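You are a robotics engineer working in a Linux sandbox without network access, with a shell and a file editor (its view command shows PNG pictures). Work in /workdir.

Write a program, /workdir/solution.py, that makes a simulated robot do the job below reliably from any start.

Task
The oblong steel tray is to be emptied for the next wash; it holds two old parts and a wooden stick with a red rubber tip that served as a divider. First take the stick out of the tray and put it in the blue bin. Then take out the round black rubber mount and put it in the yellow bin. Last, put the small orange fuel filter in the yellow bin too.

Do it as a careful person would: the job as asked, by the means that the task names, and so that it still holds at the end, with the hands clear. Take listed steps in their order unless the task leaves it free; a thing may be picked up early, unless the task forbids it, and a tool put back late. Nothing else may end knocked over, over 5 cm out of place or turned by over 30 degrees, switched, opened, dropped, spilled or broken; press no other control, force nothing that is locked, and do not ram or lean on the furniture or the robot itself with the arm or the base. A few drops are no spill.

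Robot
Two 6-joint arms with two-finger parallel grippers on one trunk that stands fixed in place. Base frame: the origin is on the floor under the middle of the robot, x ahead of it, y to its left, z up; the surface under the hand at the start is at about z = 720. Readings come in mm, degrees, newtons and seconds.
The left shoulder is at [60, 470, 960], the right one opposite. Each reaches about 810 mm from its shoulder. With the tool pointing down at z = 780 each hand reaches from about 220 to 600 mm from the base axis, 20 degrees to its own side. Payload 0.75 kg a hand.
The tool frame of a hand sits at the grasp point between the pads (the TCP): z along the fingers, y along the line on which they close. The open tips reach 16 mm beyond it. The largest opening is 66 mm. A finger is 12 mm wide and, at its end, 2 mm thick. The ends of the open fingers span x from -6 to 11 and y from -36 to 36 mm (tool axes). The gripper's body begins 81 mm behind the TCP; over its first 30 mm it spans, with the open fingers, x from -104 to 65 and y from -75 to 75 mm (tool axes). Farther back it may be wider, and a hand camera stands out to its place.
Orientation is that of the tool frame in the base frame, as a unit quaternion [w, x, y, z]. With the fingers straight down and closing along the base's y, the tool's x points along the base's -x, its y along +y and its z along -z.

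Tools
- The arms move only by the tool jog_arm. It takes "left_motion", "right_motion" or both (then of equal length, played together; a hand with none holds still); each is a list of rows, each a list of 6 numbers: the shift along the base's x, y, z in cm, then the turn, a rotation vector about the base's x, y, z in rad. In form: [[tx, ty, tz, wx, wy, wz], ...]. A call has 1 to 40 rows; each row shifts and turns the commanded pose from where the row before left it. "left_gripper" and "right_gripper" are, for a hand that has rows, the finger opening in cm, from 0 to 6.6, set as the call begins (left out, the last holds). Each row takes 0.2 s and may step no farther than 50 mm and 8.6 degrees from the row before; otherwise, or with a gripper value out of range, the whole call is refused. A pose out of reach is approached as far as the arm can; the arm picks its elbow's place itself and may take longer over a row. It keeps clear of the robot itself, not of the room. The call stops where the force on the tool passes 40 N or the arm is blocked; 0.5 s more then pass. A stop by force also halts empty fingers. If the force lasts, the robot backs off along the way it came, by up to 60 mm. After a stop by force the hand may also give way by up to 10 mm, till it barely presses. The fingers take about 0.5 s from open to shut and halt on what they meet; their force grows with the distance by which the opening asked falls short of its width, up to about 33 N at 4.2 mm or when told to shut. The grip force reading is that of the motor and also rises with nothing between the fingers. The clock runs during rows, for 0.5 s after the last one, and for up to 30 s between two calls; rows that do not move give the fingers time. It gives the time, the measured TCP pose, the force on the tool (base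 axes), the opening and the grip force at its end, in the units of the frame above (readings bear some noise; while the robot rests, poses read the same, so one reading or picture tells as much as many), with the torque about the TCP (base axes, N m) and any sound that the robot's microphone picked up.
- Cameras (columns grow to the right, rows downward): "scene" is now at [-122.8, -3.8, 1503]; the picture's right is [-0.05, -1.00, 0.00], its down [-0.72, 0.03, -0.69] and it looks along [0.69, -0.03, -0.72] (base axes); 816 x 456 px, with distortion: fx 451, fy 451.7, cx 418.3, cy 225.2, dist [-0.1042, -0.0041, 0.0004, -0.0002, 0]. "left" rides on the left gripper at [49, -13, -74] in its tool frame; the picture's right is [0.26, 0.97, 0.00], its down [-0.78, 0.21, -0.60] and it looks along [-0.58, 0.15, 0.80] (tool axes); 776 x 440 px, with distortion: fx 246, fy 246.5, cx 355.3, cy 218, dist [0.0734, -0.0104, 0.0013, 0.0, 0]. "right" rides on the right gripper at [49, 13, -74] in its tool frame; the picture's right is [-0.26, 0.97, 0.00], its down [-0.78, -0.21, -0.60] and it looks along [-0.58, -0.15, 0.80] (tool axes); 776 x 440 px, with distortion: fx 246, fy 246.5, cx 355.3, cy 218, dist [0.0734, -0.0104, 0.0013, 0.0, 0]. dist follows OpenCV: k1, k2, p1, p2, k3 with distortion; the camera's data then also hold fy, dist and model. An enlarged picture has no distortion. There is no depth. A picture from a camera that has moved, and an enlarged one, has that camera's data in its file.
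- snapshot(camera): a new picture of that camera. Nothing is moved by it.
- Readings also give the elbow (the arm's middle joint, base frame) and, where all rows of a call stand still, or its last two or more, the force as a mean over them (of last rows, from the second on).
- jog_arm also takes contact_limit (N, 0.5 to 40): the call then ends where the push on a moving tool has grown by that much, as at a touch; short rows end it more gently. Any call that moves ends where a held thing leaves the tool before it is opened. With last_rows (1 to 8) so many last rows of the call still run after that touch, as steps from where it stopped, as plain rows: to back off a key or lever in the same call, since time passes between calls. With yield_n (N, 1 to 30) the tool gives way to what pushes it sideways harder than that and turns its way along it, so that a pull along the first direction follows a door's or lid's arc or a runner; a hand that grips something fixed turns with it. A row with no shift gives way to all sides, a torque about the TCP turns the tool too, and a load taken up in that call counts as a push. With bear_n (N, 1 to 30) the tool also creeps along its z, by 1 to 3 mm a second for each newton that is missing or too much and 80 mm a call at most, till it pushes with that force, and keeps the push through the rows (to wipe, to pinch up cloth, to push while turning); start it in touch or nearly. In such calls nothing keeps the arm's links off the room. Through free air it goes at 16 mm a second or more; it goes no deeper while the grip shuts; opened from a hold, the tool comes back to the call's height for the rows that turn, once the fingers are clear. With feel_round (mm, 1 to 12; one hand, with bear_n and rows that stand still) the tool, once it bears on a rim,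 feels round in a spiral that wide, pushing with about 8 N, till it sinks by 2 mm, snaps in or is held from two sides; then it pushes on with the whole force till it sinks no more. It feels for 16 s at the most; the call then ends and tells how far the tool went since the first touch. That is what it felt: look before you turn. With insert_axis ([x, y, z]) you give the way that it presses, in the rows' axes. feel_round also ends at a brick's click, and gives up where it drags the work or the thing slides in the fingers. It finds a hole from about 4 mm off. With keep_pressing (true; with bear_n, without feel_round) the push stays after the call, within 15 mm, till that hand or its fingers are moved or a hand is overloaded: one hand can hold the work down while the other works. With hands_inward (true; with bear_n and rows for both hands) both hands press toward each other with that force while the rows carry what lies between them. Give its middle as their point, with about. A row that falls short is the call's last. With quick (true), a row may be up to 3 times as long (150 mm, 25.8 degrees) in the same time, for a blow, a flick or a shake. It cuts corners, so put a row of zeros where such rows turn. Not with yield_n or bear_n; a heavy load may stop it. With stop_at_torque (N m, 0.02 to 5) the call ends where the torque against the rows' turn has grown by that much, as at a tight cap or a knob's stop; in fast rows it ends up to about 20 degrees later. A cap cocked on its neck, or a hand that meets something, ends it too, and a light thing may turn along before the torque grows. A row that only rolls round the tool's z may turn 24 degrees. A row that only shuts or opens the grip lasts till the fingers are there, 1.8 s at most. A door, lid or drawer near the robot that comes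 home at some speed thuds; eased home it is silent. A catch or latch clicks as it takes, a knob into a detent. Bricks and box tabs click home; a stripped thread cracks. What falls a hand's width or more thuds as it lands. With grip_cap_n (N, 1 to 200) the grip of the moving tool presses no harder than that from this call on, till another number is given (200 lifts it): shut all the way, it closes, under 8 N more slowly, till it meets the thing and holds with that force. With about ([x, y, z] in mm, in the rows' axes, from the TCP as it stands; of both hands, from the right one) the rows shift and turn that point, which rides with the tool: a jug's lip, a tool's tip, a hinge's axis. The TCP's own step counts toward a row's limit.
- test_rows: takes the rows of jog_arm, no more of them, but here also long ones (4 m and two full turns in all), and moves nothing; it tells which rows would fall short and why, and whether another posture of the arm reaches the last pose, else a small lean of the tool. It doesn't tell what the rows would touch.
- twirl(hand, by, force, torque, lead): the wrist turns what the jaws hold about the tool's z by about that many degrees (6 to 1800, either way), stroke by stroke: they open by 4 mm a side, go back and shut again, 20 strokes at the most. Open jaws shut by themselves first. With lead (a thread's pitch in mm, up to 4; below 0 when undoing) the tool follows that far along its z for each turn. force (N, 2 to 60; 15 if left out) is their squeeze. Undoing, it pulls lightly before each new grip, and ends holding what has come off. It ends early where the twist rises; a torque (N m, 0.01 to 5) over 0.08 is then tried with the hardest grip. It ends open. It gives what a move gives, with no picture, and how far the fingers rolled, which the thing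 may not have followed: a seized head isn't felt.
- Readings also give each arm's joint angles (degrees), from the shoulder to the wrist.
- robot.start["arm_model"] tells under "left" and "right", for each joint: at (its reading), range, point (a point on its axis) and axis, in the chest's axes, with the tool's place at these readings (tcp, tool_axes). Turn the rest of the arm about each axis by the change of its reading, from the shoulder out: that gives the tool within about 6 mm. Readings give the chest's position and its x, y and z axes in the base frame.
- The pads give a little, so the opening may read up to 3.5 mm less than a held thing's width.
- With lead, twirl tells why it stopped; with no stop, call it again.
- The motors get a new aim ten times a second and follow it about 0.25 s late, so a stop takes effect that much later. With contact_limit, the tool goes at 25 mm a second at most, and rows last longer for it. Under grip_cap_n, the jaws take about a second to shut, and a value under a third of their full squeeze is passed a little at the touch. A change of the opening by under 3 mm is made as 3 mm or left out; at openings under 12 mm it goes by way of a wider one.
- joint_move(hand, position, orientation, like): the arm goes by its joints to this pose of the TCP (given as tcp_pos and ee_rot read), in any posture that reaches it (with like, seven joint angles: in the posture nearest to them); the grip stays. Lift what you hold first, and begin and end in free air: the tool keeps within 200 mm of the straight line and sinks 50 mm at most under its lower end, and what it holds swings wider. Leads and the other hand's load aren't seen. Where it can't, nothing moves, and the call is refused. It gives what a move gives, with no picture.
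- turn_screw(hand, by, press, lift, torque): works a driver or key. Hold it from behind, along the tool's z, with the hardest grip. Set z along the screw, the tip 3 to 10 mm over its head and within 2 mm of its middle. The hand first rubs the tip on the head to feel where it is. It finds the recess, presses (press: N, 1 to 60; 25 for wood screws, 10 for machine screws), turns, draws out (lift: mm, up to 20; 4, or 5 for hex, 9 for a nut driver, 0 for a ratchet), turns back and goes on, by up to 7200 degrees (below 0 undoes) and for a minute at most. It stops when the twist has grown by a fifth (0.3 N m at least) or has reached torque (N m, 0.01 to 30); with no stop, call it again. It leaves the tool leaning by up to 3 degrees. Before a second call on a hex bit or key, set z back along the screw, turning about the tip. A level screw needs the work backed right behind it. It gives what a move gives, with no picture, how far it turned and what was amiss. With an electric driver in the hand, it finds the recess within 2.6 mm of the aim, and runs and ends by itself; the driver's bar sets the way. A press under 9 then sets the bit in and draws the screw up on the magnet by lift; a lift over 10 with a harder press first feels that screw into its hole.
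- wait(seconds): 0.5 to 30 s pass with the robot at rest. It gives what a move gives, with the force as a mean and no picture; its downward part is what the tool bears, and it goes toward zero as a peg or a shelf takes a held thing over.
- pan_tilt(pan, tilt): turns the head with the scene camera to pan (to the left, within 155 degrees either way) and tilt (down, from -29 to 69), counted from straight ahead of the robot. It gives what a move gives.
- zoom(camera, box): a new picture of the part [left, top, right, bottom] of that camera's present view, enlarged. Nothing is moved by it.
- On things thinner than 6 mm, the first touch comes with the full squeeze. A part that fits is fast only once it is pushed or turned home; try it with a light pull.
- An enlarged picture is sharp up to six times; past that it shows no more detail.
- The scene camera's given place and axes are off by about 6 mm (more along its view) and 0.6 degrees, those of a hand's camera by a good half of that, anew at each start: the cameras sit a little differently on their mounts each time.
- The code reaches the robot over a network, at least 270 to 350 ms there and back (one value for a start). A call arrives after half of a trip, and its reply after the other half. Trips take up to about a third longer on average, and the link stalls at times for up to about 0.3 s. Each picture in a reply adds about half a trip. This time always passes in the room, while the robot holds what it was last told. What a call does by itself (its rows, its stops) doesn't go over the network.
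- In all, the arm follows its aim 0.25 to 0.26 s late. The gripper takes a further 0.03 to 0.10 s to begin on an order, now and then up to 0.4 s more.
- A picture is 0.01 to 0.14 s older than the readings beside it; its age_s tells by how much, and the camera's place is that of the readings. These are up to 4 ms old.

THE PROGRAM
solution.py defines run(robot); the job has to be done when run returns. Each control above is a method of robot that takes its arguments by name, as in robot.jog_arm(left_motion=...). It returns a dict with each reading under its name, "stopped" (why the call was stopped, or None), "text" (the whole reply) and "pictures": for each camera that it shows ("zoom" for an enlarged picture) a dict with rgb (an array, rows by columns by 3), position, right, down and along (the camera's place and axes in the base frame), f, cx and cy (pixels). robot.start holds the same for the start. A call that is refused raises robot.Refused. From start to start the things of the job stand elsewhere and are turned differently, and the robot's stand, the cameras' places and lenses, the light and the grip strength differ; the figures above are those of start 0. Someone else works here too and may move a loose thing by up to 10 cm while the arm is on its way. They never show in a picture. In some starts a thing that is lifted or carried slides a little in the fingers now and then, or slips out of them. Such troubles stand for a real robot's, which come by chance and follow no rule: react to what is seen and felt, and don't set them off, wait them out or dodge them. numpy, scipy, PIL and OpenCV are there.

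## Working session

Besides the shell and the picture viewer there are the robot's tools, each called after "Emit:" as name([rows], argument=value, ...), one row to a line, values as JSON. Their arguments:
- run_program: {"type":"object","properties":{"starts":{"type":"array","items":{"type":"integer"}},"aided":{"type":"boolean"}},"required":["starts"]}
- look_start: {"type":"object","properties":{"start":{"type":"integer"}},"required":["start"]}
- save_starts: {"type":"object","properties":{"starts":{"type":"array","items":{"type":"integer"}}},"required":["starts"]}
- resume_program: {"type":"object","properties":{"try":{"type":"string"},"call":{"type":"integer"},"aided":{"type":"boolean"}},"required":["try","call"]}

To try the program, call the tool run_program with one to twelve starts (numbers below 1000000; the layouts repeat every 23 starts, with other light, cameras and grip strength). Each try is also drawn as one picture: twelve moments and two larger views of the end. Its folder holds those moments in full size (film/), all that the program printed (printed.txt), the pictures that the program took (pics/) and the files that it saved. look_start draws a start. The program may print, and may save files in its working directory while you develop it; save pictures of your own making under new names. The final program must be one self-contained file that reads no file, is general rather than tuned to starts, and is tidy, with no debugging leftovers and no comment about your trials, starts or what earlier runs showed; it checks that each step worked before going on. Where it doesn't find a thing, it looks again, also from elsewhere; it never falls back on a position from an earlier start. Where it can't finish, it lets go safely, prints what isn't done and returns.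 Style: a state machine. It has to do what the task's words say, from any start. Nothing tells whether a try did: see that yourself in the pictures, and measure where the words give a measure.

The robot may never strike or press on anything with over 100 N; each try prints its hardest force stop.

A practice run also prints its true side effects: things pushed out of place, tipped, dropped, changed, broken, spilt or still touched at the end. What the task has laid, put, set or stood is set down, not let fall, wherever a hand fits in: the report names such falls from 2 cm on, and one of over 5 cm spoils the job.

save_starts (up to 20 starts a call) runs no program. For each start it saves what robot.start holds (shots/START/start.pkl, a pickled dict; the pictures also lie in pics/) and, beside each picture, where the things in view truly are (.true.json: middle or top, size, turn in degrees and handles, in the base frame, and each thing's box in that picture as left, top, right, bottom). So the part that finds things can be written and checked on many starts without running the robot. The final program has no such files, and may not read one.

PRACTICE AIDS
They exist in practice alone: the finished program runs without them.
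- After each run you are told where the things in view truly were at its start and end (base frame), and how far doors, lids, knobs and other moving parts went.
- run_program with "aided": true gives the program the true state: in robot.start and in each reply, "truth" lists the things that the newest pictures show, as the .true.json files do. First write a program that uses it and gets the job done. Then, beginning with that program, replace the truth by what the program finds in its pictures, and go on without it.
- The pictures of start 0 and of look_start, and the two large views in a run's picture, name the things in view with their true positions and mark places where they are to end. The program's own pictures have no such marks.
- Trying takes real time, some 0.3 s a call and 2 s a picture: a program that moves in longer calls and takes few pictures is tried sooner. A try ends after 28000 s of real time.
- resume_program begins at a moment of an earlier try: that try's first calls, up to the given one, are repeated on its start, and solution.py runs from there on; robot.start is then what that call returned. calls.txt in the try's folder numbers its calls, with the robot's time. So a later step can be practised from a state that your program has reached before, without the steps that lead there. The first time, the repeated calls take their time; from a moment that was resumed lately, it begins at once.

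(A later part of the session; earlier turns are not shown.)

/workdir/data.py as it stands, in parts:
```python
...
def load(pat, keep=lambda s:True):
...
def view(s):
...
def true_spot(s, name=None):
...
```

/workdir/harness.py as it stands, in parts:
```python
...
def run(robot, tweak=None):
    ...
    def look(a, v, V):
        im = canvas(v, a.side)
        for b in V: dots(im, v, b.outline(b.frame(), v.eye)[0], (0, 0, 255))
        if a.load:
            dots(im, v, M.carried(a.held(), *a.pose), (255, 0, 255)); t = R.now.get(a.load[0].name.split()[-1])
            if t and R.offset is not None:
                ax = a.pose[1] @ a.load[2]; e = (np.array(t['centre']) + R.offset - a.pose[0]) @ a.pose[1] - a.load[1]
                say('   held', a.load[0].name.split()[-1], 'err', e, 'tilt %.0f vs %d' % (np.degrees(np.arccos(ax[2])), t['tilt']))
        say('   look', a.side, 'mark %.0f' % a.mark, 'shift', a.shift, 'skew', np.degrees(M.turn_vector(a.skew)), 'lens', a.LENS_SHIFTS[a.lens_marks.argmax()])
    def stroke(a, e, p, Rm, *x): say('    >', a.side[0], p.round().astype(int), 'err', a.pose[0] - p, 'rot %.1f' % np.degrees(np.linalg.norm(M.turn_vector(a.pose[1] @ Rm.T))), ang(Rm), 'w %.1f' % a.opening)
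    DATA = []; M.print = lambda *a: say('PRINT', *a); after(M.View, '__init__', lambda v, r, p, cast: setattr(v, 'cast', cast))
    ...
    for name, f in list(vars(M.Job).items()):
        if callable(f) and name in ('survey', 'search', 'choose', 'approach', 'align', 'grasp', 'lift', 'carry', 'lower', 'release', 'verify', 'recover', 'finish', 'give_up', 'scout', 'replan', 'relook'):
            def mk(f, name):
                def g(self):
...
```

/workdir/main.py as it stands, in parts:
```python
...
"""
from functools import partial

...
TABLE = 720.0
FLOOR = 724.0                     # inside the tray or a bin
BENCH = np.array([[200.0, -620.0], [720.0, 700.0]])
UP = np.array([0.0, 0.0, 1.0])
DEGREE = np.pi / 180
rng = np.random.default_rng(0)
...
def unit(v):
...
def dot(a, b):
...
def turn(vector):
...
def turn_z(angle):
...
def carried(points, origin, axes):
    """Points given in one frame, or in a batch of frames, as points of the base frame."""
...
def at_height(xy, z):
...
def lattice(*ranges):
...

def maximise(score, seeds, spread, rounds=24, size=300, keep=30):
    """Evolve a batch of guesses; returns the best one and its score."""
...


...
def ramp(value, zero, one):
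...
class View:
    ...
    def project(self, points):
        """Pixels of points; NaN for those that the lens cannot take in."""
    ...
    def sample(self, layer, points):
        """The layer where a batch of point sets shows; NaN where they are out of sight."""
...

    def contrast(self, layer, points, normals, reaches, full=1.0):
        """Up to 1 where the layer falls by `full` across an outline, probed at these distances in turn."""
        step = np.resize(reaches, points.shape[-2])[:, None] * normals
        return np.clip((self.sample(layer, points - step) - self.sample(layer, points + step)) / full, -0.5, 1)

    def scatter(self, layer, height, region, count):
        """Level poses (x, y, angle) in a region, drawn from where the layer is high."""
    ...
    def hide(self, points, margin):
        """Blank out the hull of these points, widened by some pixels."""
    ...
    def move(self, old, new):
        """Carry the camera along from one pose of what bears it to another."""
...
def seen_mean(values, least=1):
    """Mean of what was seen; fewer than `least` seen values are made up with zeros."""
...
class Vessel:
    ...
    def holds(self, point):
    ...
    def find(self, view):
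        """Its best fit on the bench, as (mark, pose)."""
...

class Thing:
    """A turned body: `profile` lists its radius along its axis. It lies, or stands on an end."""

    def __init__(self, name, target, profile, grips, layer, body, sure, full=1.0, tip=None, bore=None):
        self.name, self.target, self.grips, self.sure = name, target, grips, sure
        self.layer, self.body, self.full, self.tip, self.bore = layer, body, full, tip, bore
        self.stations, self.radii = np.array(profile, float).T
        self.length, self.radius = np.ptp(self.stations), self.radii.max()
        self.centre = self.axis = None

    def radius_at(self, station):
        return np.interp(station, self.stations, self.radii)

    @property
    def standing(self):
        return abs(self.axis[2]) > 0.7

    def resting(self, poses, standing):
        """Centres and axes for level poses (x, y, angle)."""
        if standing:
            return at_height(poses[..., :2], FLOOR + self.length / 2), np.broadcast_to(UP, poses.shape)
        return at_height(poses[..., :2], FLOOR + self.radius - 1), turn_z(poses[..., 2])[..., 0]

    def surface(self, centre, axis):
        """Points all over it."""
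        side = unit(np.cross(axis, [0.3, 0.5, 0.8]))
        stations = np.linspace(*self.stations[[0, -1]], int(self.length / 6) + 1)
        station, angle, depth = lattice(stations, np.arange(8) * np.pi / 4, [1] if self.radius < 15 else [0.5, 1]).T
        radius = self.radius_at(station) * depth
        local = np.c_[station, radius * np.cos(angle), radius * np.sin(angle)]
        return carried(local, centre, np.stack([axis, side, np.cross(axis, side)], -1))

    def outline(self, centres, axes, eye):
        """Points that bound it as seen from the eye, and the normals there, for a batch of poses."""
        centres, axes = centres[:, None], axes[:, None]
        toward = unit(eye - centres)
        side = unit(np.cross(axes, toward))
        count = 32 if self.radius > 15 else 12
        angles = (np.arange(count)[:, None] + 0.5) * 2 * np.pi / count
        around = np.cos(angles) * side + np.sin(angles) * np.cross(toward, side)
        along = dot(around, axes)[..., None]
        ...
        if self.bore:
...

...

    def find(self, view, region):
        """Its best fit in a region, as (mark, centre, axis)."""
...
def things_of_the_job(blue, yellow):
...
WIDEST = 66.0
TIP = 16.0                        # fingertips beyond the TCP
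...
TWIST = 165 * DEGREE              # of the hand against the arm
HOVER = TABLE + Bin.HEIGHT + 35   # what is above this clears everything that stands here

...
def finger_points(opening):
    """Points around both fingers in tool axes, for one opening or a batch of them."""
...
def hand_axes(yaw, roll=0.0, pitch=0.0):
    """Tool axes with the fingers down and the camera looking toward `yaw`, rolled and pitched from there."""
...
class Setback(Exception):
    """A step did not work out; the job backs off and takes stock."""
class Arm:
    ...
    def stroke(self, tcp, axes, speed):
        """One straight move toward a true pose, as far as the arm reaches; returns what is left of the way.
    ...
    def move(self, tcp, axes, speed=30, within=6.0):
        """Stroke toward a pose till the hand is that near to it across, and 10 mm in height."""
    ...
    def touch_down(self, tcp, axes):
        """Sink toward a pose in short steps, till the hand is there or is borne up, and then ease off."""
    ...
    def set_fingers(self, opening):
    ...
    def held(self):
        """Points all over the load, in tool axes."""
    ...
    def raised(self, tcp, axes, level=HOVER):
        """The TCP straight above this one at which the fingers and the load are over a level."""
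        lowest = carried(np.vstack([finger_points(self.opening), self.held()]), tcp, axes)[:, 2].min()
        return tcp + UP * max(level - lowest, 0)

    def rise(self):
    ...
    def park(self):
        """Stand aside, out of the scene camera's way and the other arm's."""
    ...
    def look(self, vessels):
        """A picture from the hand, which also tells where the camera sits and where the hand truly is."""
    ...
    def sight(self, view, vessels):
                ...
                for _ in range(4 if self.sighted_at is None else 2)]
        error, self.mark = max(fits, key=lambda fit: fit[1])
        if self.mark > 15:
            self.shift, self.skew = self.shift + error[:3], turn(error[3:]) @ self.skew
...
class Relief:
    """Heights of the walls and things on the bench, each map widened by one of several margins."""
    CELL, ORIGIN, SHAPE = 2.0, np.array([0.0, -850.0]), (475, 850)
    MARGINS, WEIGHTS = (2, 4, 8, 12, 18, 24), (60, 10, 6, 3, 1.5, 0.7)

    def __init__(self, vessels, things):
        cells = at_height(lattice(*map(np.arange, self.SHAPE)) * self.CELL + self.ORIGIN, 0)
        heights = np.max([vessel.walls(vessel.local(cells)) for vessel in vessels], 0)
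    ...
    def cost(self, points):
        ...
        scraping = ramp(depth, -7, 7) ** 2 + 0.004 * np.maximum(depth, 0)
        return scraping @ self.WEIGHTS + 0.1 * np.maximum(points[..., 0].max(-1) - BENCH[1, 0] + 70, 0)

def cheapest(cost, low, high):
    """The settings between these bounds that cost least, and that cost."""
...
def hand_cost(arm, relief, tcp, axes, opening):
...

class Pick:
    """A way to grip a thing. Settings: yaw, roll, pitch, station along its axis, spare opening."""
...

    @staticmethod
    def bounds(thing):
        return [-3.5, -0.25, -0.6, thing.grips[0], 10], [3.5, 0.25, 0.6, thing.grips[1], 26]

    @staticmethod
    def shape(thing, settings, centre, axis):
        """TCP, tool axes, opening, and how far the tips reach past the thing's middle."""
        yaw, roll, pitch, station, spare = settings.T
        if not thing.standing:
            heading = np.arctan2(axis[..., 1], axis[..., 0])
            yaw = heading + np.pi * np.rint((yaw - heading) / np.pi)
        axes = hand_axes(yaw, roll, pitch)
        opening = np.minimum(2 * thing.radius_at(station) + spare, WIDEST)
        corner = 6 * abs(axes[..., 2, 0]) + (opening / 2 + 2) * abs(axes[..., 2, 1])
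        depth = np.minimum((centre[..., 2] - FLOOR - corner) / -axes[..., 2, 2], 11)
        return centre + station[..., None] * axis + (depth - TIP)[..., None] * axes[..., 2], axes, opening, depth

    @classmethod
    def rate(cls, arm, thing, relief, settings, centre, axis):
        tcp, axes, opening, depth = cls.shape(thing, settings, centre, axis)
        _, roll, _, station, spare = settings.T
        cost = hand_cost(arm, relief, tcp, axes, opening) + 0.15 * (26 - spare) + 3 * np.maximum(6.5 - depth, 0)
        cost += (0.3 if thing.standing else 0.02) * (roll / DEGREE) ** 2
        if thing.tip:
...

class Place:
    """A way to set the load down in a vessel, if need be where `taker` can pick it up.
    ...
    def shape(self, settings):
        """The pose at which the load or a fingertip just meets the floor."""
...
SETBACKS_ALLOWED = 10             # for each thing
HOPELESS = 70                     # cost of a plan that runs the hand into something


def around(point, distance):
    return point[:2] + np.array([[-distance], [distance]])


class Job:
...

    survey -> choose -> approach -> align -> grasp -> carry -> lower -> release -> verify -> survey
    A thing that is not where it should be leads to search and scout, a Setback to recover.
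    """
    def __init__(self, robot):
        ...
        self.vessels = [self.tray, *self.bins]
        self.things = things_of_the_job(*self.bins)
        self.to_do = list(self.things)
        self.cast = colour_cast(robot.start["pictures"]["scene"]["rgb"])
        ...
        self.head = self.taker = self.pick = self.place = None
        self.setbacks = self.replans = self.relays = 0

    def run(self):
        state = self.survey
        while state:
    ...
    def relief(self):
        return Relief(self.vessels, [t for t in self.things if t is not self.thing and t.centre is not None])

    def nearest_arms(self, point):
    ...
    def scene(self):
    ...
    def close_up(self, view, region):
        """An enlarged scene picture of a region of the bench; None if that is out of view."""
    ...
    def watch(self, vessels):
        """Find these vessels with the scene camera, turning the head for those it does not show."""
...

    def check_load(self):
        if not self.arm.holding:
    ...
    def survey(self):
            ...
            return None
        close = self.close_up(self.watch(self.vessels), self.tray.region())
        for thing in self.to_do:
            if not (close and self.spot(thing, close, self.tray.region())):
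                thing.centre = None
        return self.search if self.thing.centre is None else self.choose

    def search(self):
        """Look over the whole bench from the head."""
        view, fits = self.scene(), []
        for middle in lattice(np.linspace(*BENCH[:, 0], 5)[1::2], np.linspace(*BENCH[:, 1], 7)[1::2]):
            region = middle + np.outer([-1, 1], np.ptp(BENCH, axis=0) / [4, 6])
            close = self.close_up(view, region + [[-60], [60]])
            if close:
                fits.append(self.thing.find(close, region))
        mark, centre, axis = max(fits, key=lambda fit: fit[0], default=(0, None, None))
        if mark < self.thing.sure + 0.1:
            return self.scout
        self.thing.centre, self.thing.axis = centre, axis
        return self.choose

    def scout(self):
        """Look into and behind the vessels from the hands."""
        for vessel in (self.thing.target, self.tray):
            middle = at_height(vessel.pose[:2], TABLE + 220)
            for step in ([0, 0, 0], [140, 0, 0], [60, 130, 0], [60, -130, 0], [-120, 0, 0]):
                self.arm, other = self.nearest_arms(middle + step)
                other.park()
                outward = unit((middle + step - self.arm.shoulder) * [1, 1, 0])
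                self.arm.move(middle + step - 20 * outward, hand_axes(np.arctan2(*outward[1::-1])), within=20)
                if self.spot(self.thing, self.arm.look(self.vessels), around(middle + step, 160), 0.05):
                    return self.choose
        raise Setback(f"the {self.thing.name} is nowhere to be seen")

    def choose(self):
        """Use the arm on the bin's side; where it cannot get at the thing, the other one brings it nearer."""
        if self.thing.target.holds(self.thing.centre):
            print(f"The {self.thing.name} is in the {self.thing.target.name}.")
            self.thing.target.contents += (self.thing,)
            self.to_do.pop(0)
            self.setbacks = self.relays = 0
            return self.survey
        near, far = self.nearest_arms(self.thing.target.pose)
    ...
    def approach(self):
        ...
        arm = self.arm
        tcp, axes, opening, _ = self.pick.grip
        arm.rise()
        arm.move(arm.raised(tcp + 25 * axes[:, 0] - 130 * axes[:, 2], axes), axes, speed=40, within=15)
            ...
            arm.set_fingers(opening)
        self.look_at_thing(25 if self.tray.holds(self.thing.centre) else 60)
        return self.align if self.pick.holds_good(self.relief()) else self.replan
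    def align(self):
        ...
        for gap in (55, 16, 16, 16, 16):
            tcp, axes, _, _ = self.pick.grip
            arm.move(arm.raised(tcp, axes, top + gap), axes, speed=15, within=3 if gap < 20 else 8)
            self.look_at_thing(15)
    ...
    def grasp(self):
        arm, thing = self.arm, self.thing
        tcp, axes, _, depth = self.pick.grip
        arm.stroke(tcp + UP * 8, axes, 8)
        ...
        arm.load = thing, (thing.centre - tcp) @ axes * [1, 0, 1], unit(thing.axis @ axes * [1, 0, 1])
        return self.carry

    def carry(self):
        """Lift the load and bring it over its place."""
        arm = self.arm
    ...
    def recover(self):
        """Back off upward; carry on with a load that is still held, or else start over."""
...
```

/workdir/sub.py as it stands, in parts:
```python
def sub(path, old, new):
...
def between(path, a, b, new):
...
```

View /workdir/v/m.png

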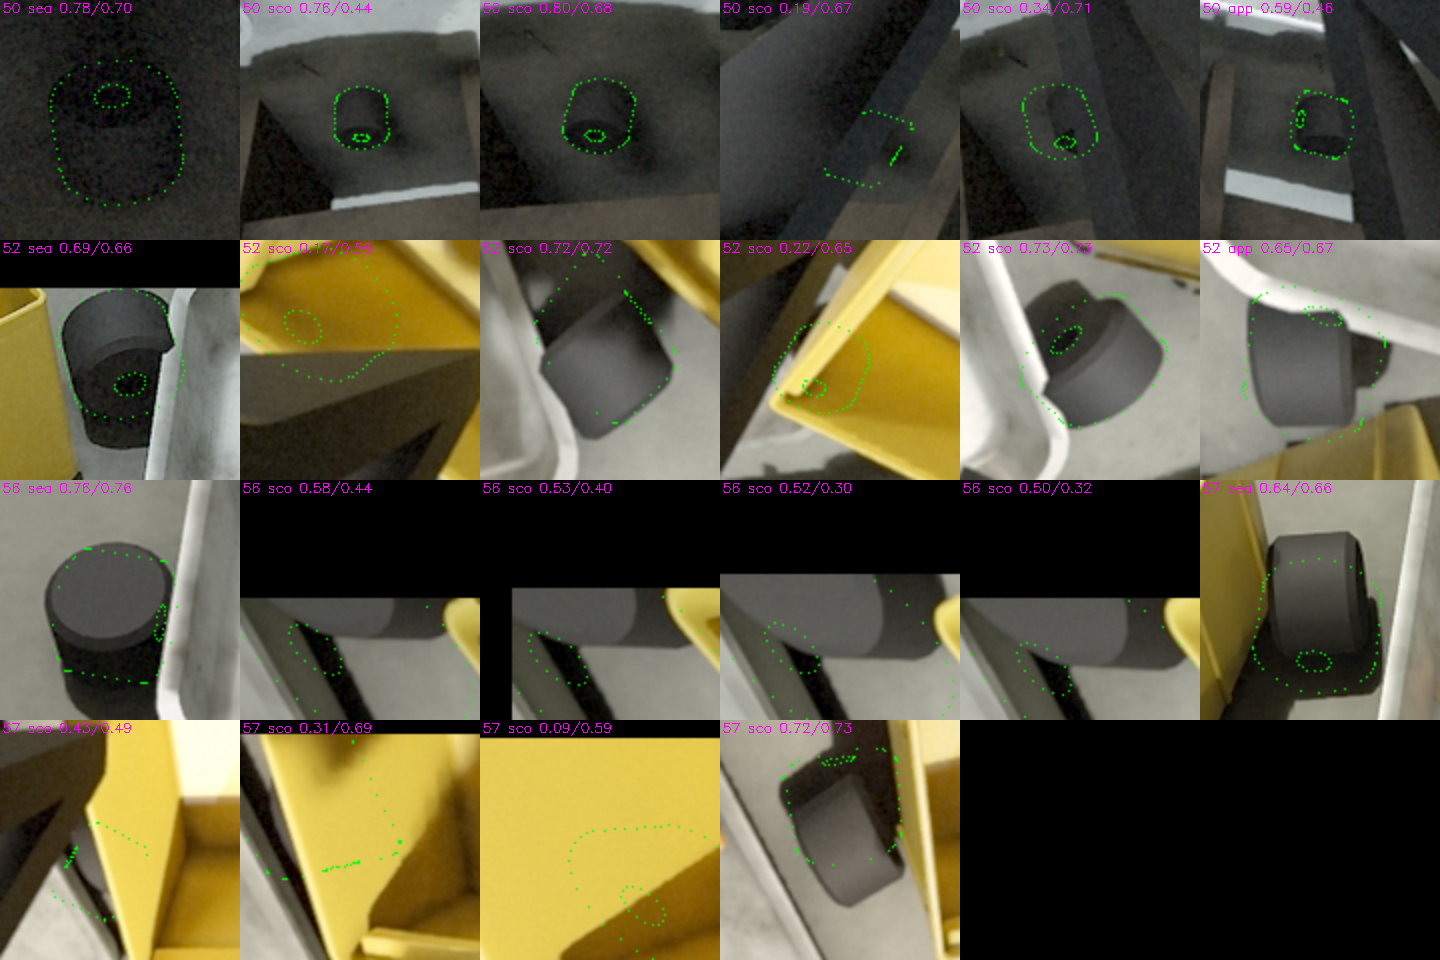

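```bash
cd /workdir && cp -r src src_v1 && cp main.py main_v1.py && python3 - <<'EOF'
from sub import *
sub('b','''    def contrast(self, layer, points, normals, reaches, full=1.0):
        """Up to 1 where the layer falls by `full` across an outline, probed at these distances in turn."""
        step = np.resize(reaches, points.shape[-2])[:, None] * normals
        return np.clip((self.sample(layer, points - step) - self.sample(layer, points + step)) / full, -0.5, 1)
''','''    def contrast(self, layer, points, normals, reaches, full=1.0):
        """Up to 1 where the layer falls by `full` across an outline, probed at these distances in turn."""
        step = np.resize(reaches, points.shape[-2])[:, None] * normals
        return np.clip((self.sample(layer, points - step) - self.sample(layer, points + step)) / full, -0.5, 1)
''') if False else None
EOF
sed -n 1,200p src/b_see.py | grep -n "contrast" ; grep -n contrast src/*.py | wc -l
cat > t_mount.py <<'EOF'
import sys,collections
from data import *
from multiprocessing import Pool
from main import unit,dot,seen_mean
def outline(self, centres, axes, eye):
    b=self.bore; self.bore=None; r=M.Thing.outline0(self,centres,axes,eye); self.bore=b; return r
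def make(neg,wb,reach,full):
    def match(self, view, centres, axes):
        points, normals = self.outline(centres, axes, view.eye)
        step = np.resize(reach, points.shape[-2])[:, None] * normals
        d=(view.sample('dark', points - step) - view.sample('dark', points + step))/full
        edges=np.where(d<0,np.clip(-d,0,1)*neg,np.clip(d,0,1)); edges[np.isnan(d)]=np.nan
        inside = view.sample(self.body, centres[:, None] + 0.6 * (points - centres[:, None]))
        n=46
        return (0.7-wb)*seen_mean(edges[:,:n],.9*n)+wb*seen_mean(np.clip(d[:,n:],-.5,1),14)+0.3*seen_mean(inside,.9*inside.shape[1])
    return match
VAR={'old':M.Thing.match,'n.9 b.12':make(.9,.12,[1.2,2.5,5],.3),'n.9 b.12 r':make(.9,.12,[1,1.8,3],.3),'n1 b.1 r f.4':make(1,.1,[1,1.8,3],.4),'n.7 b.12 r':make(.7,.12,[1,1.8,3],.3)}
D=[];seen={}
for s in load('011_*',lambda s:s['state'] in ('search','scout','approach') and s['thing'].endswith('mount')):
    c=true_spot(s); tr=s['truth']['tray']['centre']
    if c is None or (abs(c[0]-tr[0])<155 and abs(c[1]-tr[1])<100) or c[0]>700: continue
    v=view(s); u=v.project(c[None])[0]
    if not(np.isfinite(u[0]) and 30<u[0]<v.rgb.shape[1]-30 and 30<u[1]<v.rgb.shape[0]-30) or not v.sample('black',c[None,None])[0,0]>.5: continue
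    k=(s['run'],s['state']); seen[k]=seen.get(k,0)+1
    if seen[k]<=(1 if s['state']=='search' else 2): D.append(s)
N=load('01[02]_*',lambda s:s['thing'].endswith('mount') and s['state'] in ('survey','approach','verify','align'))[::5]
def one(s):
    c=true_spot(s); out=[]
    for k,f in VAR.items():
        v=view(s); M.Thing.match=f; t=M.things_of_the_job(0,0)[1]
        pos=t.find(v,c[:2]+np.array([[-60],[60]])); err=np.linalg.norm(pos[1][:2]-c[:2])
        v.hide(c+M.lattice([-28,28],[-28,28],[-20,20]),6)
        neg=t.find(v,c[:2]+np.array([[-200],[200]]))
        out.append((pos[0],err,neg[0],pos[2][2]))
    return out
with Pool(2) as p: RD=np.array(p.map(one,D)); RN=np.array(p.map(one,N))
print(list(VAR))
for s,r in zip(D,RD): print(s['run'][9:],s['state'][:3],s['truth']['mount']['tilt'],' | '.join('%.2f e%2.0f n%.2f up%d'%tuple(x) for x in r))
for i,k in enumerate(VAR):
    r=RN[:,i]; print(k,len(r),'pos',np.percentile(r[:,0],[0,5,50]).round(2),'err',np.percentile(r[:,1],[50,95,100]).round(1),'neg',np.percentile(r[:,2],[50,95,100]).round(2),'up',r[:,3].mean().round(2))
EOF
time python3 t_mount.py
```

```text
59:    def contrast(self, layer, points, normals, reaches, full=1.0):
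165:        outer = view.contrast("light", points, normals, [1.5, 3, 5, 2, 7, 30], 0.4)
166:        inner = view.contrast("light", points - 9 * normals, -normals, [2, 4.5], 0.3)
6
['old', 'n.9 b.12', 'n.9 b.12 r', 'n1 b.1 r f.4', 'n.7 b.12 r']
52 sea 90 0.70 e20 n0.66 up0 | 0.84 e 3 n0.69 up0 | 0.83 e 3 n0.65 up0 | 0.81 e 8 n0.62 up1 | 0.80 e 3 n0.65 up0
52 sco 90 0.71 e 7 n0.65 up0 | 0.80 e25 n0.71 up0 | 0.78 e25 n0.67 up0 | 0.79 e25 n0.63 up0 | 0.74 e13 n0.67 up0
52 sco 90 0.73 e 3 n0.62 up0 | 0.84 e 3 n0.66 up0 | 0.80 e 3 n0.64 up0 | 0.76 e 4 n0.66 up0 | 0.79 e 3 n0.61 up0
52 app 90 0.65 e 3 n0.67 up0 | 0.75 e 2 n0.73 up0 | 0.72 e 2 n0.69 up0 | 0.69 e 2 n0.69 up0 | 0.70 e 2 n0.68 up0
52 app 90 0.64 e 3 n0.66 up0 | 0.76 e 2 n0.73 up0 | 0.72 e 3 n0.69 up0 | 0.72 e 3 n0.67 up0 | 0.69 e 3 n0.66 up0
56 sea 180 0.76 e15 n0.62 up0 | 0.86 e12 n0.66 up1 | 0.85 e12 n0.65 up1 | 0.85 e12 n0.60 up1 | 0.83 e12 n0.62 up1
57 sea 90 0.67 e25 n0.61 up0 | 0.80 e 3 n0.64 up0 | 0.78 e 3 n0.62 up0 | 0.77 e 3 n0.60 up0 | 0.74 e 3 n0.62 up0
57 sco 90 0.72 e17 n0.73 up0 | 0.83 e 5 n0.76 up0 | 0.82 e 5 n0.73 up0 | 0.82 e 5 n0.69 up0 | 0.78 e 5 n0.73 up0
57 sco 90 0.72 e 5 n0.75 up1 | 0.84 e 4 n0.79 up1 | 0.79 e 5 n0.76 up0 | 0.81 e 4 n0.74 up0 | 0.77 e 5 n0.76 up1
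old 39 pos [0.82 0.85 0.96] err [ 3.5  6.8 31.7] neg [0.63 0.73 0.79] up 0.95
n.9 b.12 39 pos [0.9  0.92 0.96] err [3.5 5.3 7.6] neg [0.68 0.77 0.79] up 1.0
n.9 b.12 r 39 pos [0.89 0.91 0.95] err [3.  5.2 6.8] neg [0.65 0.74 0.74] up 1.0
n1 b.1 r f.4 39 pos [0.87 0.89 0.93] err [3.1 4.9 6.8] neg [0.63 0.71 0.73] up 1.0
n.7 b.12 r 39 pos [0.88 0.9  0.95] err [3.3 5.2 6.8] neg [0.64 0.73 0.74] up 1.0
real	1m46.218s
user	3m10.009s
sys	0m0.942s
```

```bash
cd /workdir && python3 - <<'EOF'
from sub import *
s=open('src/b_see.py').read()
s=s[:s.index('class Thing:')]+'''class Thing:
    """A turned body whose PROFILE lists its radius along its axis. It lies, or stands on an end.

    GRIPS bounds where along that axis it is gripped. A fit that gets a mark over SURE is believed.
    """

    centre = axis = None
    SHOWN = 0.9                   # share of its outline that has to be in sight for a full mark

    def __init__(self, target):
        self.target = target
        self.stations, self.radii = np.array(self.PROFILE, float).T
        self.length, self.radius = np.ptp(self.stations), self.radii.max()

    def radius_at(self, station):
        return np.interp(station, self.stations, self.radii)

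    @property
    def standing(self):
        return abs(self.axis[2]) > 0.7

    @property
    def long(self):
        return self.length > 100

    def resting(self, poses, standing):
        """Centres and axes for level poses (x, y, angle)."""
        if standing:
            return at_height(poses[..., :2], FLOOR + self.length / 2), np.broadcast_to(UP, poses.shape)
        return at_height(poses[..., :2], FLOOR + self.radius - 1), turn_z(poses[..., 2])[..., 0]

    def surface(self, centre, axis):
        """Points all over it."""
        side = unit(np.cross(axis, [0.3, 0.5, 0.8]))
        stations = np.linspace(*self.stations[[0, -1]], int(self.length / 6) + 1)
        station, angle, depth = lattice(stations, np.arange(8) * np.pi / 4, [1] if self.radius < 15 else [0.5, 1]).T
        radius = self.radius_at(station) * depth
        local = np.c_[station, radius * np.cos(angle), radius * np.sin(angle)]
        return carried(local, centre, np.stack([axis, side, np.cross(axis, side)], -1))

    def outline(self, centres, axes, eye):
        """Points that bound it as seen from the eye, and the normals there, for a batch of poses."""
        centres, axes = centres[:, None], axes[:, None]
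        toward = unit(eye - centres)
        side = unit(np.cross(axes, toward))
        around = ring(side, np.cross(toward, side), 32 if self.radius > 15 else 12)
        along = dot(around, axes)[..., None]
        outmost = (along * self.stations + np.sqrt(1.0001 - along ** 2) * self.radii).argmax(-1)[..., None]
        points = [centres + self.stations[outmost] * axes + self.radii[outmost] * unit(around - along * axes)]
        normals = [around]
        stations = np.linspace(self.stations[0] + 4, self.stations[-1] - 4, 5 + int(self.length / 16))[:, None]
        for sign in (1, -1):
            points.append(centres + stations * axes + sign * self.radius_at(stations) * side)
            normals.append(np.broadcast_to(sign * side, points[-1].shape))
        return np.concatenate(points, 1), np.concatenate(normals, 1)

    def match(self, view, centres, axes):
        """Near 1 where its outline and its colour are both in the picture."""
        points, normals = self.outline(centres, axes, view.eye)
        inside = view.sample(self.layer, centres[:, None] + 0.6 * (points - centres[:, None]))
        least = self.SHOWN * points.shape[1]
        return 0.7 * seen_mean(self.edges(view, points, normals), least) + 0.3 * seen_mean(inside, least)

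    def find(self, view, region, shunned=()):
        """Its best fit in a region, as (mark, centre, axis). A fit near a shunned spot counts for less."""
        fits, squat = [], self.length < 2 * self.radius
        spread = np.array([8, 8, 15 / self.length])
        for standing in {False, squat}:
            def score(poses):
                spots = poses[:, :2]
                doubt = 0.01 * np.linalg.norm(spots - spots.clip(*region), axis=1) + 0.08 * (standing != squat)
                doubt += sum(0.1 * ramp(np.linalg.norm(spots - spot[:2], axis=1), 60, 30) for spot in shunned)
                return self.match(view, *self.resting(poses, standing)) - doubt

            rough = maximise(score, view.scatter(self.layer, FLOOR + self.radius, region, 4000), spread)[0]
            for flip in (0,) if standing else (0, np.pi):
                slides = rng.normal(size=(400, 1)) * self.length / 10 * turn_z(rough[2])[:, 0]
                seeds = np.vstack([rough, rough + slides + rng.normal(size=(400, 3)) * spread / 5]) + UP * flip
                pose, mark = maximise(score, seeds, spread / 3, rounds=10)
                fits.append((mark, *self.resting(pose, standing)))
        return best_of(fits)


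class Stick(Thing):
    name, layer = "stick", "wood"
    PROFILE = [(-90, 10.5), (-86, 10), (-82, 6.5), (-66, 6), (-10, 8), (40, 8), (86, 5), (90, 3)]
    GRIPS, SURE, SHOWN = (-50, 50), 0.7, 0.6

    def edges(self, view, points, normals):
        return view.contrast(self.layer, points, normals, [1.2, 2.5, 5])

    def match(self, view, centres, axes):
        """The red rubber tells its ends apart."""
        stations = self.stations[0] + np.array([[3], [8], [13], [18], [28], [34]])
        red = view.sample("red", centres[:, None] + stations * axes[:, None])
        return super().match(view, centres, axes) + 0.15 * (seen_mean(red[:, :4]) - seen_mean(red[:, 4:]))


class Mount(Thing):
    name, layer = "rubber mount", "black"
    PROFILE = [(-20, 23.5), (-16.5, 27), (16.5, 27), (20, 23.5)]
    GRIPS, SURE, BORE = (0, 0), 0.8, 7.5

    def edges(self, view, points, normals):
        """Its shadow may be darker than the rubber, so a step either way counts."""
        darker, lighter = (view.contrast("dark", points, way * normals, [1, 1.8, 3], 0.3) for way in (1, -1))
        return 0.83 * np.maximum(darker, 0.9 * lighter)

    def match(self, view, centres, axes):
        """One of its ends has a bore."""
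        toward = view.eye - centres
        side = unit(np.cross(axes, toward))
        radial = ring(side[:, None], np.cross(axes, side)[:, None], 16)
        end = centres + np.sign(dot(axes, toward))[:, None] * axes * self.length / 2
        bore = view.contrast("dark", end[:, None] + self.BORE * radial, radial, [1, 1.8, 3], 0.3)
        return super().match(view, centres, axes) + 0.12 * seen_mean(bore, 14)


class Filter(Thing):
    name, layer = "fuel filter", "orange"
    PROFILE = [(-16, 6), (-12, 9.5), (1, 9.5), (6, 5.5), (16, 4.5)]
    GRIPS, SURE = (-7, -4), 0.66

    def edges(self, view, points, normals):
        return view.contrast(self.layer, points, normals, [1.2, 2.5, 5], 0.7)
'''
open('src/b_see.py','w').write(s)
sub('a','''def maximise(score''','''def ring(first, second, count):
    """Directions all around in the plane of two others."""
    angles = (np.arange(count)[:, None] + 0.5) * 2 * np.pi / count
    return np.cos(angles) * first + np.sin(angles) * second


def best_of(fits):
    return max(fits, key=lambda fit: fit[0])


def maximise(score''')

# arm
sub('c','''        lowest = carried(np.vstack([finger_points(self.opening), self.held()]), tcp, axes)[:, 2].min()
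        return tcp + UP * max(level - lowest, 0)''','''        points = carried(np.vstack([finger_points(self.opening), self.held()]), tcp, axes)
        droop = DROOP * np.maximum(np.linalg.norm((points - tcp)[:, :2], axis=1) - 50, 0)
        return tcp + UP * max(level - (points[:, 2] - droop).min(), 0)''')
sub('c','''HOVER = TABLE''','''DROOP = 0.28                      # slope by which the far end of a load may sink in the fingers
HOVER = TABLE''')
sub('c','''        error, self.mark = max(fits, key=lambda fit: fit[1])
        if self.mark > 15:''','''        error, mark = max(fits, key=lambda fit: fit[1])
        if mark > 15:''')

# planner
sub('d','''    MARGINS, WEIGHTS = (2, 4, 8, 12, 18, 24), (60, 10, 6, 3, 1.5, 0.7)

    def __init__(self, vessels, things):
''','''    MARGINS, WEIGHTS = (0, 2, 4, 8, 12, 18, 24), (70, 30, 10, 6, 3, 1.5, 0.7)

    def __init__(self, vessels, things, back):
        self.back = back
''')
sub('d','''0.1 * np.maximum(points[..., 0].max(-1) - BENCH[1, 0] + 70, 0)''','''0.3 * np.maximum(points[..., 0].max(-1) - self.back, 0)''')
between('d','''class Pick:''','''class Place:''','''Grip = namedtuple("Grip", "tcp axes opening width depth endwise")


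class Pick:
    """A way to grip a thing. Settings: yaw, roll, pitch, station along its axis, spare opening."""

    def __init__(self, arm, thing, relief):
        self.arm, self.thing = arm, thing
        self.settings, self.cost = cheapest(
            lambda x: self.rate(arm, thing, relief, x, thing.centre, thing.axis), *self.bounds(thing))

    @staticmethod
    def bounds(thing):
        return [-3.5, -0.25, -0.6, thing.GRIPS[0], 7], [3.5, 0.25, 0.6, thing.GRIPS[1], 26]

    @staticmethod
    def shape(thing, settings, centre, axis):
        """The grip for these settings; its depth is how far the tips reach past the thing's middle."""
        yaw, roll, pitch, station, spare = settings.T
        endwise = np.zeros_like(yaw, bool)
        if not thing.standing:
            heading, step = np.arctan2(axis[..., 1], axis[..., 0]), np.pi if thing.long else np.pi / 2
            yaw = heading + step * np.rint((yaw - heading) / step)
            endwise = abs(np.sin(yaw - heading)) > 0.5
        axes = hand_axes(yaw, roll, pitch)
        width = np.where(endwise, thing.length, 2 * thing.radius_at(station))
        opening = np.minimum(width + spare, WIDEST)
        corner = 6 * abs(axes[..., 2, 0]) + (opening / 2 + 2) * abs(axes[..., 2, 1])
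        depth = np.minimum((centre[..., 2] - FLOOR - corner) / -axes[..., 2, 2], 11)
        tcp = centre + (station * ~endwise)[..., None] * axis + (depth - TIP)[..., None] * axes[..., 2]
        return Grip(tcp, axes, opening, width, depth, endwise)

    @classmethod
    def rate(cls, arm, thing, relief, settings, centre, axis):
        grip = cls.shape(thing, settings, centre, axis)
        _, roll, _, station, spare = settings.T
        cost = hand_cost(arm, relief, grip.tcp, grip.axes, grip.opening) + 0.15 * (26 - spare)
        cost += 3 * np.maximum(6.5 - grip.depth, 0) + 1.5 * np.maximum(10 - spare, 0) + 18 * grip.endwise
        cost += np.where(thing.standing | grip.endwise, 0.3, 0.02) * (roll / DEGREE) ** 2
        if thing.long:
            # The hand cannot follow a long thing into a bin: held off its middle, one end can dip to the floor.
            cost += 0.2 * abs(abs(station) - 45)
        return cost

    @property
    def grip(self):
        return self.shape(self.thing, self.settings, self.thing.centre, self.thing.axis)

    def holds_good(self, relief):
        cost = self.rate(self.arm, self.thing, relief, self.settings, self.thing.centre, self.thing.axis)
        return cost < self.cost + 12


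''')
sub('a','from functools import partial','from collections import namedtuple\nfrom functools import partial')

# job
sub('e','HOPELESS = 70  ','HOPELESS = 100 ')
sub('e','''

def around(point''','''FAINT = 0.12                      # how much less than sure a fit may be to be followed up
CLEAR_DEPTH = 220                 # the bench is clear this far beyond the middle of the tray


def around(point''')
sub('e','''        self.things = things_of_the_job(*self.bins)
''','''        self.things = [Stick(self.bins[0]), Mount(self.bins[1]), Filter(self.bins[1])]
''')
sub('e','''        self.setbacks = self.replans = self.relays = 0

    def run''','''        self.setbacks = self.replans = self.relays = 0
        self.leads, self.followed = [], []

    def run''')
sub('e','''        return Relief(self.vessels, [t for t in self.things if t is not self.thing and t.centre is not None])
''','''        others = [thing for thing in self.things if thing is not self.thing and thing.centre is not None]
        return Relief(self.vessels, others, self.tray.pose[0] + CLEAR_DEPTH)

    def surroundings(self, point, distance):
        """The clear part of the bench around a point."""
        return around(point, distance).clip(BENCH[0], [self.tray.pose[0] + CLEAR_DEPTH, BENCH[1, 1]])
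''')
between('e','''    @staticmethod
    def spot(''','''    def check_load''','''    @staticmethod
    def spot(thing, view, region, lenience=0.0):
        """Look for a thing in a region of a picture; keeps its place and tells whether it was found."""
        mark, centre, axis = thing.find(view, region)
        if mark > thing.SURE - lenience:
            thing.centre, thing.axis = centre, axis
        return mark > thing.SURE - lenience

    def note_lead(self, view, region):
        """Keep the likeliest place of a missing thing in a picture; tells whether that one looks sure."""
        self.leads.append(self.thing.find(view, region, self.followed))
        return self.leads[-1][0] > self.thing.SURE

    def look_at_thing(self, leeway):
        """Find the thing from the hand; the planned grip follows it by up to this distance."""
        thing, view, planned = self.thing, self.arm.look(self.vessels), self.pick.grip.tcp
        distance, lenience = (110, 0) if self.tray.holds(thing.centre) else (leeway, FAINT)
        if not self.spot(thing, view, around(thing.centre, distance), lenience):
            raise Setback(f"the hand does not see the {thing.name}")
        if np.linalg.norm(self.pick.grip.tcp - planned) > leeway + 15 * bool(lenience):
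            raise Setback(f"the {thing.name} is no longer where it was")

''')
between('e','''        close = self.close_up(self.watch(self.vessels)''','''    def choose''','''        close = self.close_up(self.watch(self.vessels), self.tray.region())
        found = [bool(close) and self.spot(thing, close, self.tray.region()) for thing in self.to_do]
        return self.choose if found[0] else self.search

    def search(self):
        """Look from the head around where the thing was last."""
        if self.thing.centre is None:
            self.thing.centre = at_height(self.tray.pose[:2], FLOOR)
        region = self.surroundings(self.thing.centre, 260)
        close = self.close_up(self.scene(), region)
        return self.follow_lead if close and self.note_lead(close, region) else self.scout

    def scout(self):
        """Look from the hands into and between the vessels, nearest first."""
        last = self.thing.centre[:2]
        low, high = self.surroundings(last, 260) + [[30, 0], [-90, 0]]
        spots = (last + lattice([0, -120, 120], [0, -130, 130])).clip(low, high)
        spots = np.unique(np.vstack([spots, self.thing.target.pose[:2].clip(low, high)]), axis=0)
        for spot in at_height(spots[np.linalg.norm(spots - last, axis=1).argsort()], TABLE + 220):
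            self.arm, other = self.nearest_arms(spot)
            other.park()
            outward = unit((spot - self.arm.shoulder) * [1, 1, 0])
            self.arm.move(spot - 20 * outward, hand_axes(np.arctan2(*outward[1::-1])), within=20)
            if self.note_lead(self.arm.look(self.vessels), self.surroundings(spot, 160)):
                break
        return self.follow_lead

    def follow_lead(self):
        """Go by the best sign of the missing thing; if that comes to nothing, others get their turn."""
        mark, centre, axis = best_of(self.leads)
        self.leads = []
        if mark < self.thing.SURE - FAINT * (not self.thing.target.holds(centre)):
            raise Setback(f"the {self.thing.name} is nowhere to be seen")
        self.thing.centre, self.thing.axis = centre, axis
        self.followed.append(centre)
        return self.choose

''')
sub('e','''            self.setbacks = self.relays = 0
''','''            self.setbacks, self.relays, self.followed = 0, 0, []
''')
sub('e','''        tcp, axes, opening, _ = self.pick.grip
        arm.rise()''','''        tcp, axes, opening = self.pick.grip[:3]
        arm.rise()''')
sub('e','''        self.look_at_thing(25 if self.tray.holds(self.thing.centre) else 60)''','''        self.look_at_thing(25)''')
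sub('e','''            tcp, axes, _, _ = self.pick.grip
            arm.move(''','''            tcp, axes = self.pick.grip[:2]
            arm.move(''')
sub('e','''            tcp, axes, _, _ = self.pick.grip
            miss = (tcp - arm.pose[0]) * [1, 1, 0]''','''            miss = (self.pick.grip.tcp - arm.pose[0]) * [1, 1, 0]''')
between('e','''        arm, thing = self.arm, self.thing
        tcp, axes, _, depth''','''    def carry''','''        arm, thing, grip = self.arm, self.thing, self.pick.grip
        arm.stroke(grip.tcp + UP * 8, grip.axes, 8)
        arm.touch_down(grip.tcp - UP * (5 if grip.depth < 11 else 0), grip.axes)
        if arm.pose[0][2] > grip.tcp[2] + 10:
            raise Setback(f"the fingers do not get down around the {thing.name}")
        arm.set_fingers(0)
        if abs(arm.opening + 2 - grip.width) > 5:
            raise Setback(f"the fingers have shut to {arm.opening:.0f} mm, not on the {thing.name}")
        tcp, axes = arm.pose
        squared = [0, 1, 0] if grip.endwise else [1, 0, 1]
        arm.load = thing, (thing.centre - tcp) @ axes * [1, 0, 1], unit(thing.axis @ axes * squared)
        return self.carry

''')
sub('e','''            return self.carry
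        if arm.squeezing:''','''            return self.carry
        if arm.load:
            self.thing.centre = at_height(arm.pose[0][:2], FLOOR + self.thing.radius)
        if arm.squeezing:''')
sub('e','''A thing that is not where it should be leads to search and scout, a Setback to recover.''','''A thing that is not where it should be leads to search, scout and follow_lead, a Setback to recover.''')
sub('harness.py',"""'mark %.0f' % a.mark, """,'')
sub('harness.py',"""'replan', 'relook')""","""'replan', 'follow_lead')""")
for f in ('t_spot.py','t_drop.py'):
    s=open(f).read().replace('M.things_of_the_job(0,0)','(M.Stick(0),M.Mount(0),M.Filter(0))'); open(f,'w').write(s)
EOF
./build.sh && python3 -m pyflakes main.py; for n in stick mount filter; do python3 t_spot.py '012_*' $n 4; done
```

```text
survey    n=9 pos min 1.03 med 1.10 | err med 2.2 max 4.5 | neg med 0.59 max 0.63 | worst pos ('start8005', 40) err ('start2049', 39) neg ('start8005', 40) [678. 279. 734.]
approach  n=4 pos min 0.77 med 0.95 | err med 2.1 max 4.1 | neg med 0.51 max 0.61 | worst pos ('start12009', 42) err ('start7004', 55) neg ('start7004', 9) [436. 186. 734.]
align     n=13 pos min 1.01 med 1.10 | err med 2.6 max 9.0 | neg med 0.56 max 0.69 | worst pos ('start6013', 47) err ('start1058', 12) neg ('start6013', 11) [427. 336. 734.]
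verify    n=12 pos min 0.92 med 1.00 | err med 4.7 max 35.0 | neg med 0.50 max 0.61 | worst pos ('start3040', 78) err ('start3040', 78) neg ('start4031', 77) [ 683. -568.  734.]
survey    n=11 pos min 0.93 med 0.96 | err med 3.2 max 5.3 | neg med 0.66 max 0.73 | worst pos ('start3040', 39) err ('start9006', 54) neg ('start2049', 5) [361. 256. 750.]
approach  n=2 pos min 0.97 med 0.97 | err med 1.6 max 2.8 | neg med 0.70 max 0.71 | worst pos ('start12009', 80) err ('start5022', 49) neg ('start12009', 80) [ 638. -392.  744.]
align     n=12 pos min 0.89 med 0.92 | err med 4.2 max 6.4 | neg med 0.73 max 0.76 | worst pos ('start3040', 89) err ('start4031', 87) neg ('start1058', 91) [ 638. -344.  750.]
verify    n=12 pos min 0.89 med 0.95 | err med 3.3 max 8.5 | neg med 0.68 max 0.77 | worst pos ('start7004', 139) err ('start12009', 114) neg ('start12009', 114) [676.  10. 744.]
survey    n=14 pos min 0.92 med 0.96 | err med 2.0 max 2.6 | neg med 0.31 max 0.47 | worst pos ('start11008', 97) err ('start3040', 81) neg ('start5022', 46) [553. 254. 732.]
approach  n=2 pos min 0.79 med 0.84 | err med 3.2 max 3.7 | neg med 0.14 max 0.24 | worst pos ('start8005', 130) err ('start8005', 130) neg ('start7004', 145) [442. 668. 732.]
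align     n=7 pos min 0.97 med 0.99 | err med 5.4 max 9.8 | neg med 0.00 max 0.00 | worst pos ('start2049', 135) err ('start12009', 124) neg ('start11008', 143) [376. 287. 732.]
verify    n=12 pos min 0.73 med 0.99 | err med 3.3 max 42.8 | neg med 0.52 max 0.74 | worst pos ('start12009', 154) err ('start12009', 154) neg ('start12009', 154) [489. 528. 732.]
python3.13: No module named pyflakes
```

```bash
cd /workdir && ls runs/012_start12009/ov | tail -4; ls runs/012_start3040/ov | grep verify; python3 mont.py runs/012_start12009/ov/154_* runs/012_start3040/ov/078_* -c 2; tail -12 runs/012_start12009/log.txt | cut -c1-160
```

```text
138_lower_left.jpg
140_lower_scene.jpg
141_lower_left.jpg
154_verify_left.jpg
078_verify_right.jpg
129_verify_left.jpg
170_verify_left.jpg
 291.3 #150     > l [484 465 791] err [-0.8 -0.4 -5.2] rot 0.6 yaw 114 lean 4 w 33.7
 294.1 #151     > l [484 464 897] err [ 3.3  0.  -0.4] rot 0.1 yaw 113 lean 4 w 33.7
 294.1 #151 VERIFY fuel filter
 295.9 #152     fingers l 66 -> 65.8 [487.3 464.  897.8]
 297.4 #153     > l [489 454 920] err [-0.1  0.6 -1.9] rot 0.5 yaw 114 lean 0 w 65.8
 297.4 #154    look left mark 14 shift [-20.1  -3.    3.3] skew [-2.   1.   6.8] lens [-8. -2.  1.]
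 297.4 #154    spot fuel filter 0.93 [479.8 473.8 732.5] [-0.4  0.9  0. ]
 297.4 #154 CHOOSE fuel filter
 297.4 #154 PRINT The fuel filter is in the yellow bin.
 297.4 #154 SURVEY 
 304.2 #155     > l [ 330  470 1070] err [ 2.1 -0.6  6.8] rot 2.7 yaw -0 lean 0 w 65.8
 304.2 #155 PRINT Done: the stick is in the blue bin, the mount and the filter are in the yellow bin.
```

View /workdir/v/m.png

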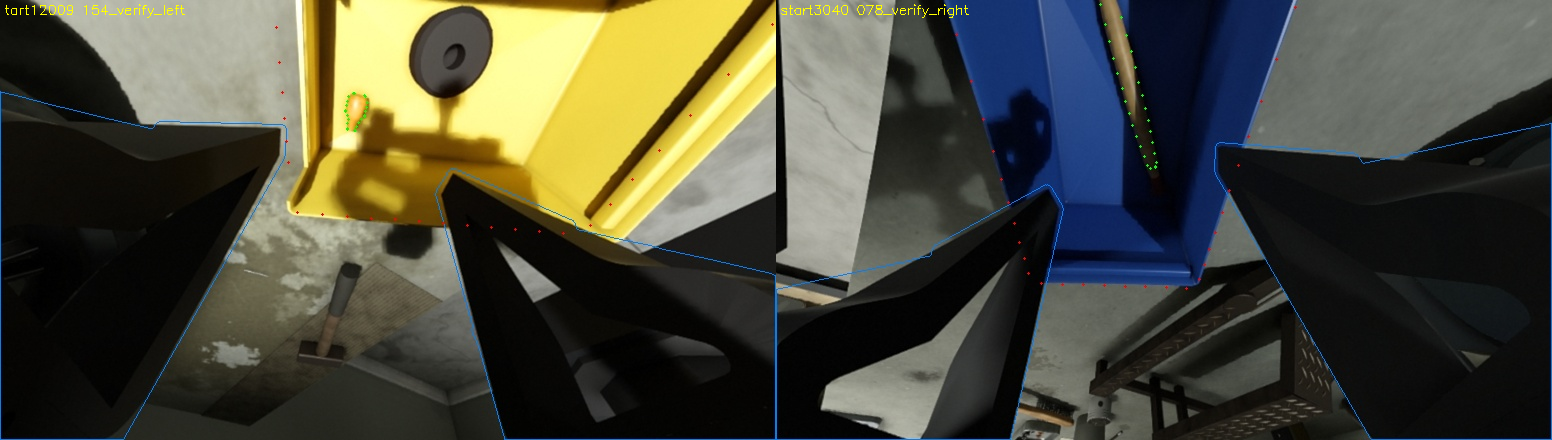

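```bash
cd /workdir && sed -n '/CHOOSE fuel filter/,$p' runs/012_start12009/log.txt | grep -E "look|find|place|held|truth|[A-Z]{4}" | cut -c1-170 | head -40;  python3 mont.py runs/012_start12009/ov/{135,138,141}_lower_left* runs/012_start12009/ov/140_lower_scene* -c 2; grep -h "look " runs/01[02]_*/log.txt | awk '{for(i=1;i<=NF;i++) if($i=="mark") print $(i+1)}' | sort -n | head -40 | tr '\n' ' '
```

```text
 225.8 #117 CHOOSE fuel filter
 225.8 #117 APPROACH fuel filter
 235.8 #120    look left mark 67 shift [-11.8   2.9  -1. ] skew [-2.2  1.   5.9] lens [-8. -2.  0.]
 235.8 #120 ALIGN fuel filter
 239.7 #122    look left mark 53 shift [-18.6  -2.8   4.6] skew [-1.9  1.2  6.1] lens [-8. -2.  1.]
 243.0 #124    look left mark 45 shift [-20.1  -3.    3.3] skew [-2.   1.   6.8] lens [-8. -2.  1.]
 243.0 #124 GRASP fuel filter
 252.1 #129 CARRY fuel filter
 255.6 #130      truth filter [389.0, 26.0, 883.0] yaw -88.0 tilt 91
 255.6 #130    place left yellow bin cost 5.6 [484.7 464.5 745.8] [ 28.1 -59.2] [-9.2  0.1 -3.4]
 262.6 #131      truth filter [501.0, 470.0, 911.0] yaw 22.0 tilt 88
 264.0 #132      truth filter [500.0, 471.0, 874.0] yaw 22.0 tilt 89
 265.2 #133      truth filter [504.0, 474.0, 889.0] yaw 23.0 tilt 89
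 265.2 #133 LOWER fuel filter
 265.2 #134    find yellow bin 1.10 [446.8 415.6 121.8] old 1.10
 265.2 #135    held filter err [  0.2 -16.5  -0.7] tilt 88 vs 89
 265.2 #135    look left mark 5 shift [-20.1  -3.    3.3] skew [-2.   1.   6.8] lens [-8. -2.  1.]
 269.0 #136      truth filter [505.0, 471.0, 869.0] yaw 22.0 tilt 90
 269.0 #137    find yellow bin 1.10 [446.9 416.3 122.3] old 1.10
 269.0 #138    held filter err [  0.1 -15.2  -0.1] tilt 89 vs 90
 269.0 #138    look left mark 6 shift [-20.1  -3.    3.3] skew [-2.   1.   6.8] lens [-8. -2.  1.]
 274.3 #139      truth filter [501.0, 474.0, 794.0] yaw 23.0 tilt 89
 274.3 #140    find yellow bin 1.06 [446.8 416.3 122.4] old 1.06
 274.3 #141    held filter err [ -0.7 -16.    0.3] tilt 89 vs 89
 274.3 #141    look left mark 3 shift [-20.1  -3.    3.3] skew [-2.   1.   6.8] lens [-8. -2.  1.]
 278.6 #142      truth filter [501.0, 474.0, 746.0] yaw 23.0 tilt 89
 280.2 #143      truth filter [502.0, 474.0, 743.0] yaw 24.0 tilt 89
 281.6 #144      truth filter [502.0, 473.0, 739.0] yaw 23.0 tilt 89
 283.0 #145      truth filter [502.0, 473.0, 735.0] yaw 23.0 tilt 89
 284.4 #146      truth filter [504.0, 473.0, 733.0] yaw 23.0 tilt 89
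 287.1 #148 RELEASE fuel filter
 288.9 #149      truth filter [507.0, 476.0, 734.0] yaw 24.0 tilt 90
 294.1 #151 VERIFY fuel filter
 297.4 #154    look left mark 14 shift [-20.1  -3.    3.3] skew [-2.   1.   6.8] lens [-8. -2.  1.]
 297.4 #154 CHOOSE fuel filter
 297.4 #154 PRINT The fuel filter is in the yellow bin.
 297.4 #154 SURVEY 
 304.2 #155 PRINT Done: the stick is in the blue bin, the mount and the filter are in the yellow bin.
0 3 3 3 3 3 3 4 4 4 4 4 4 4 4 4 4 4 4 5 5 5 5 5 5 5 5 6 6 6 6 6 6 6 6 6 7 7 7 7 
```

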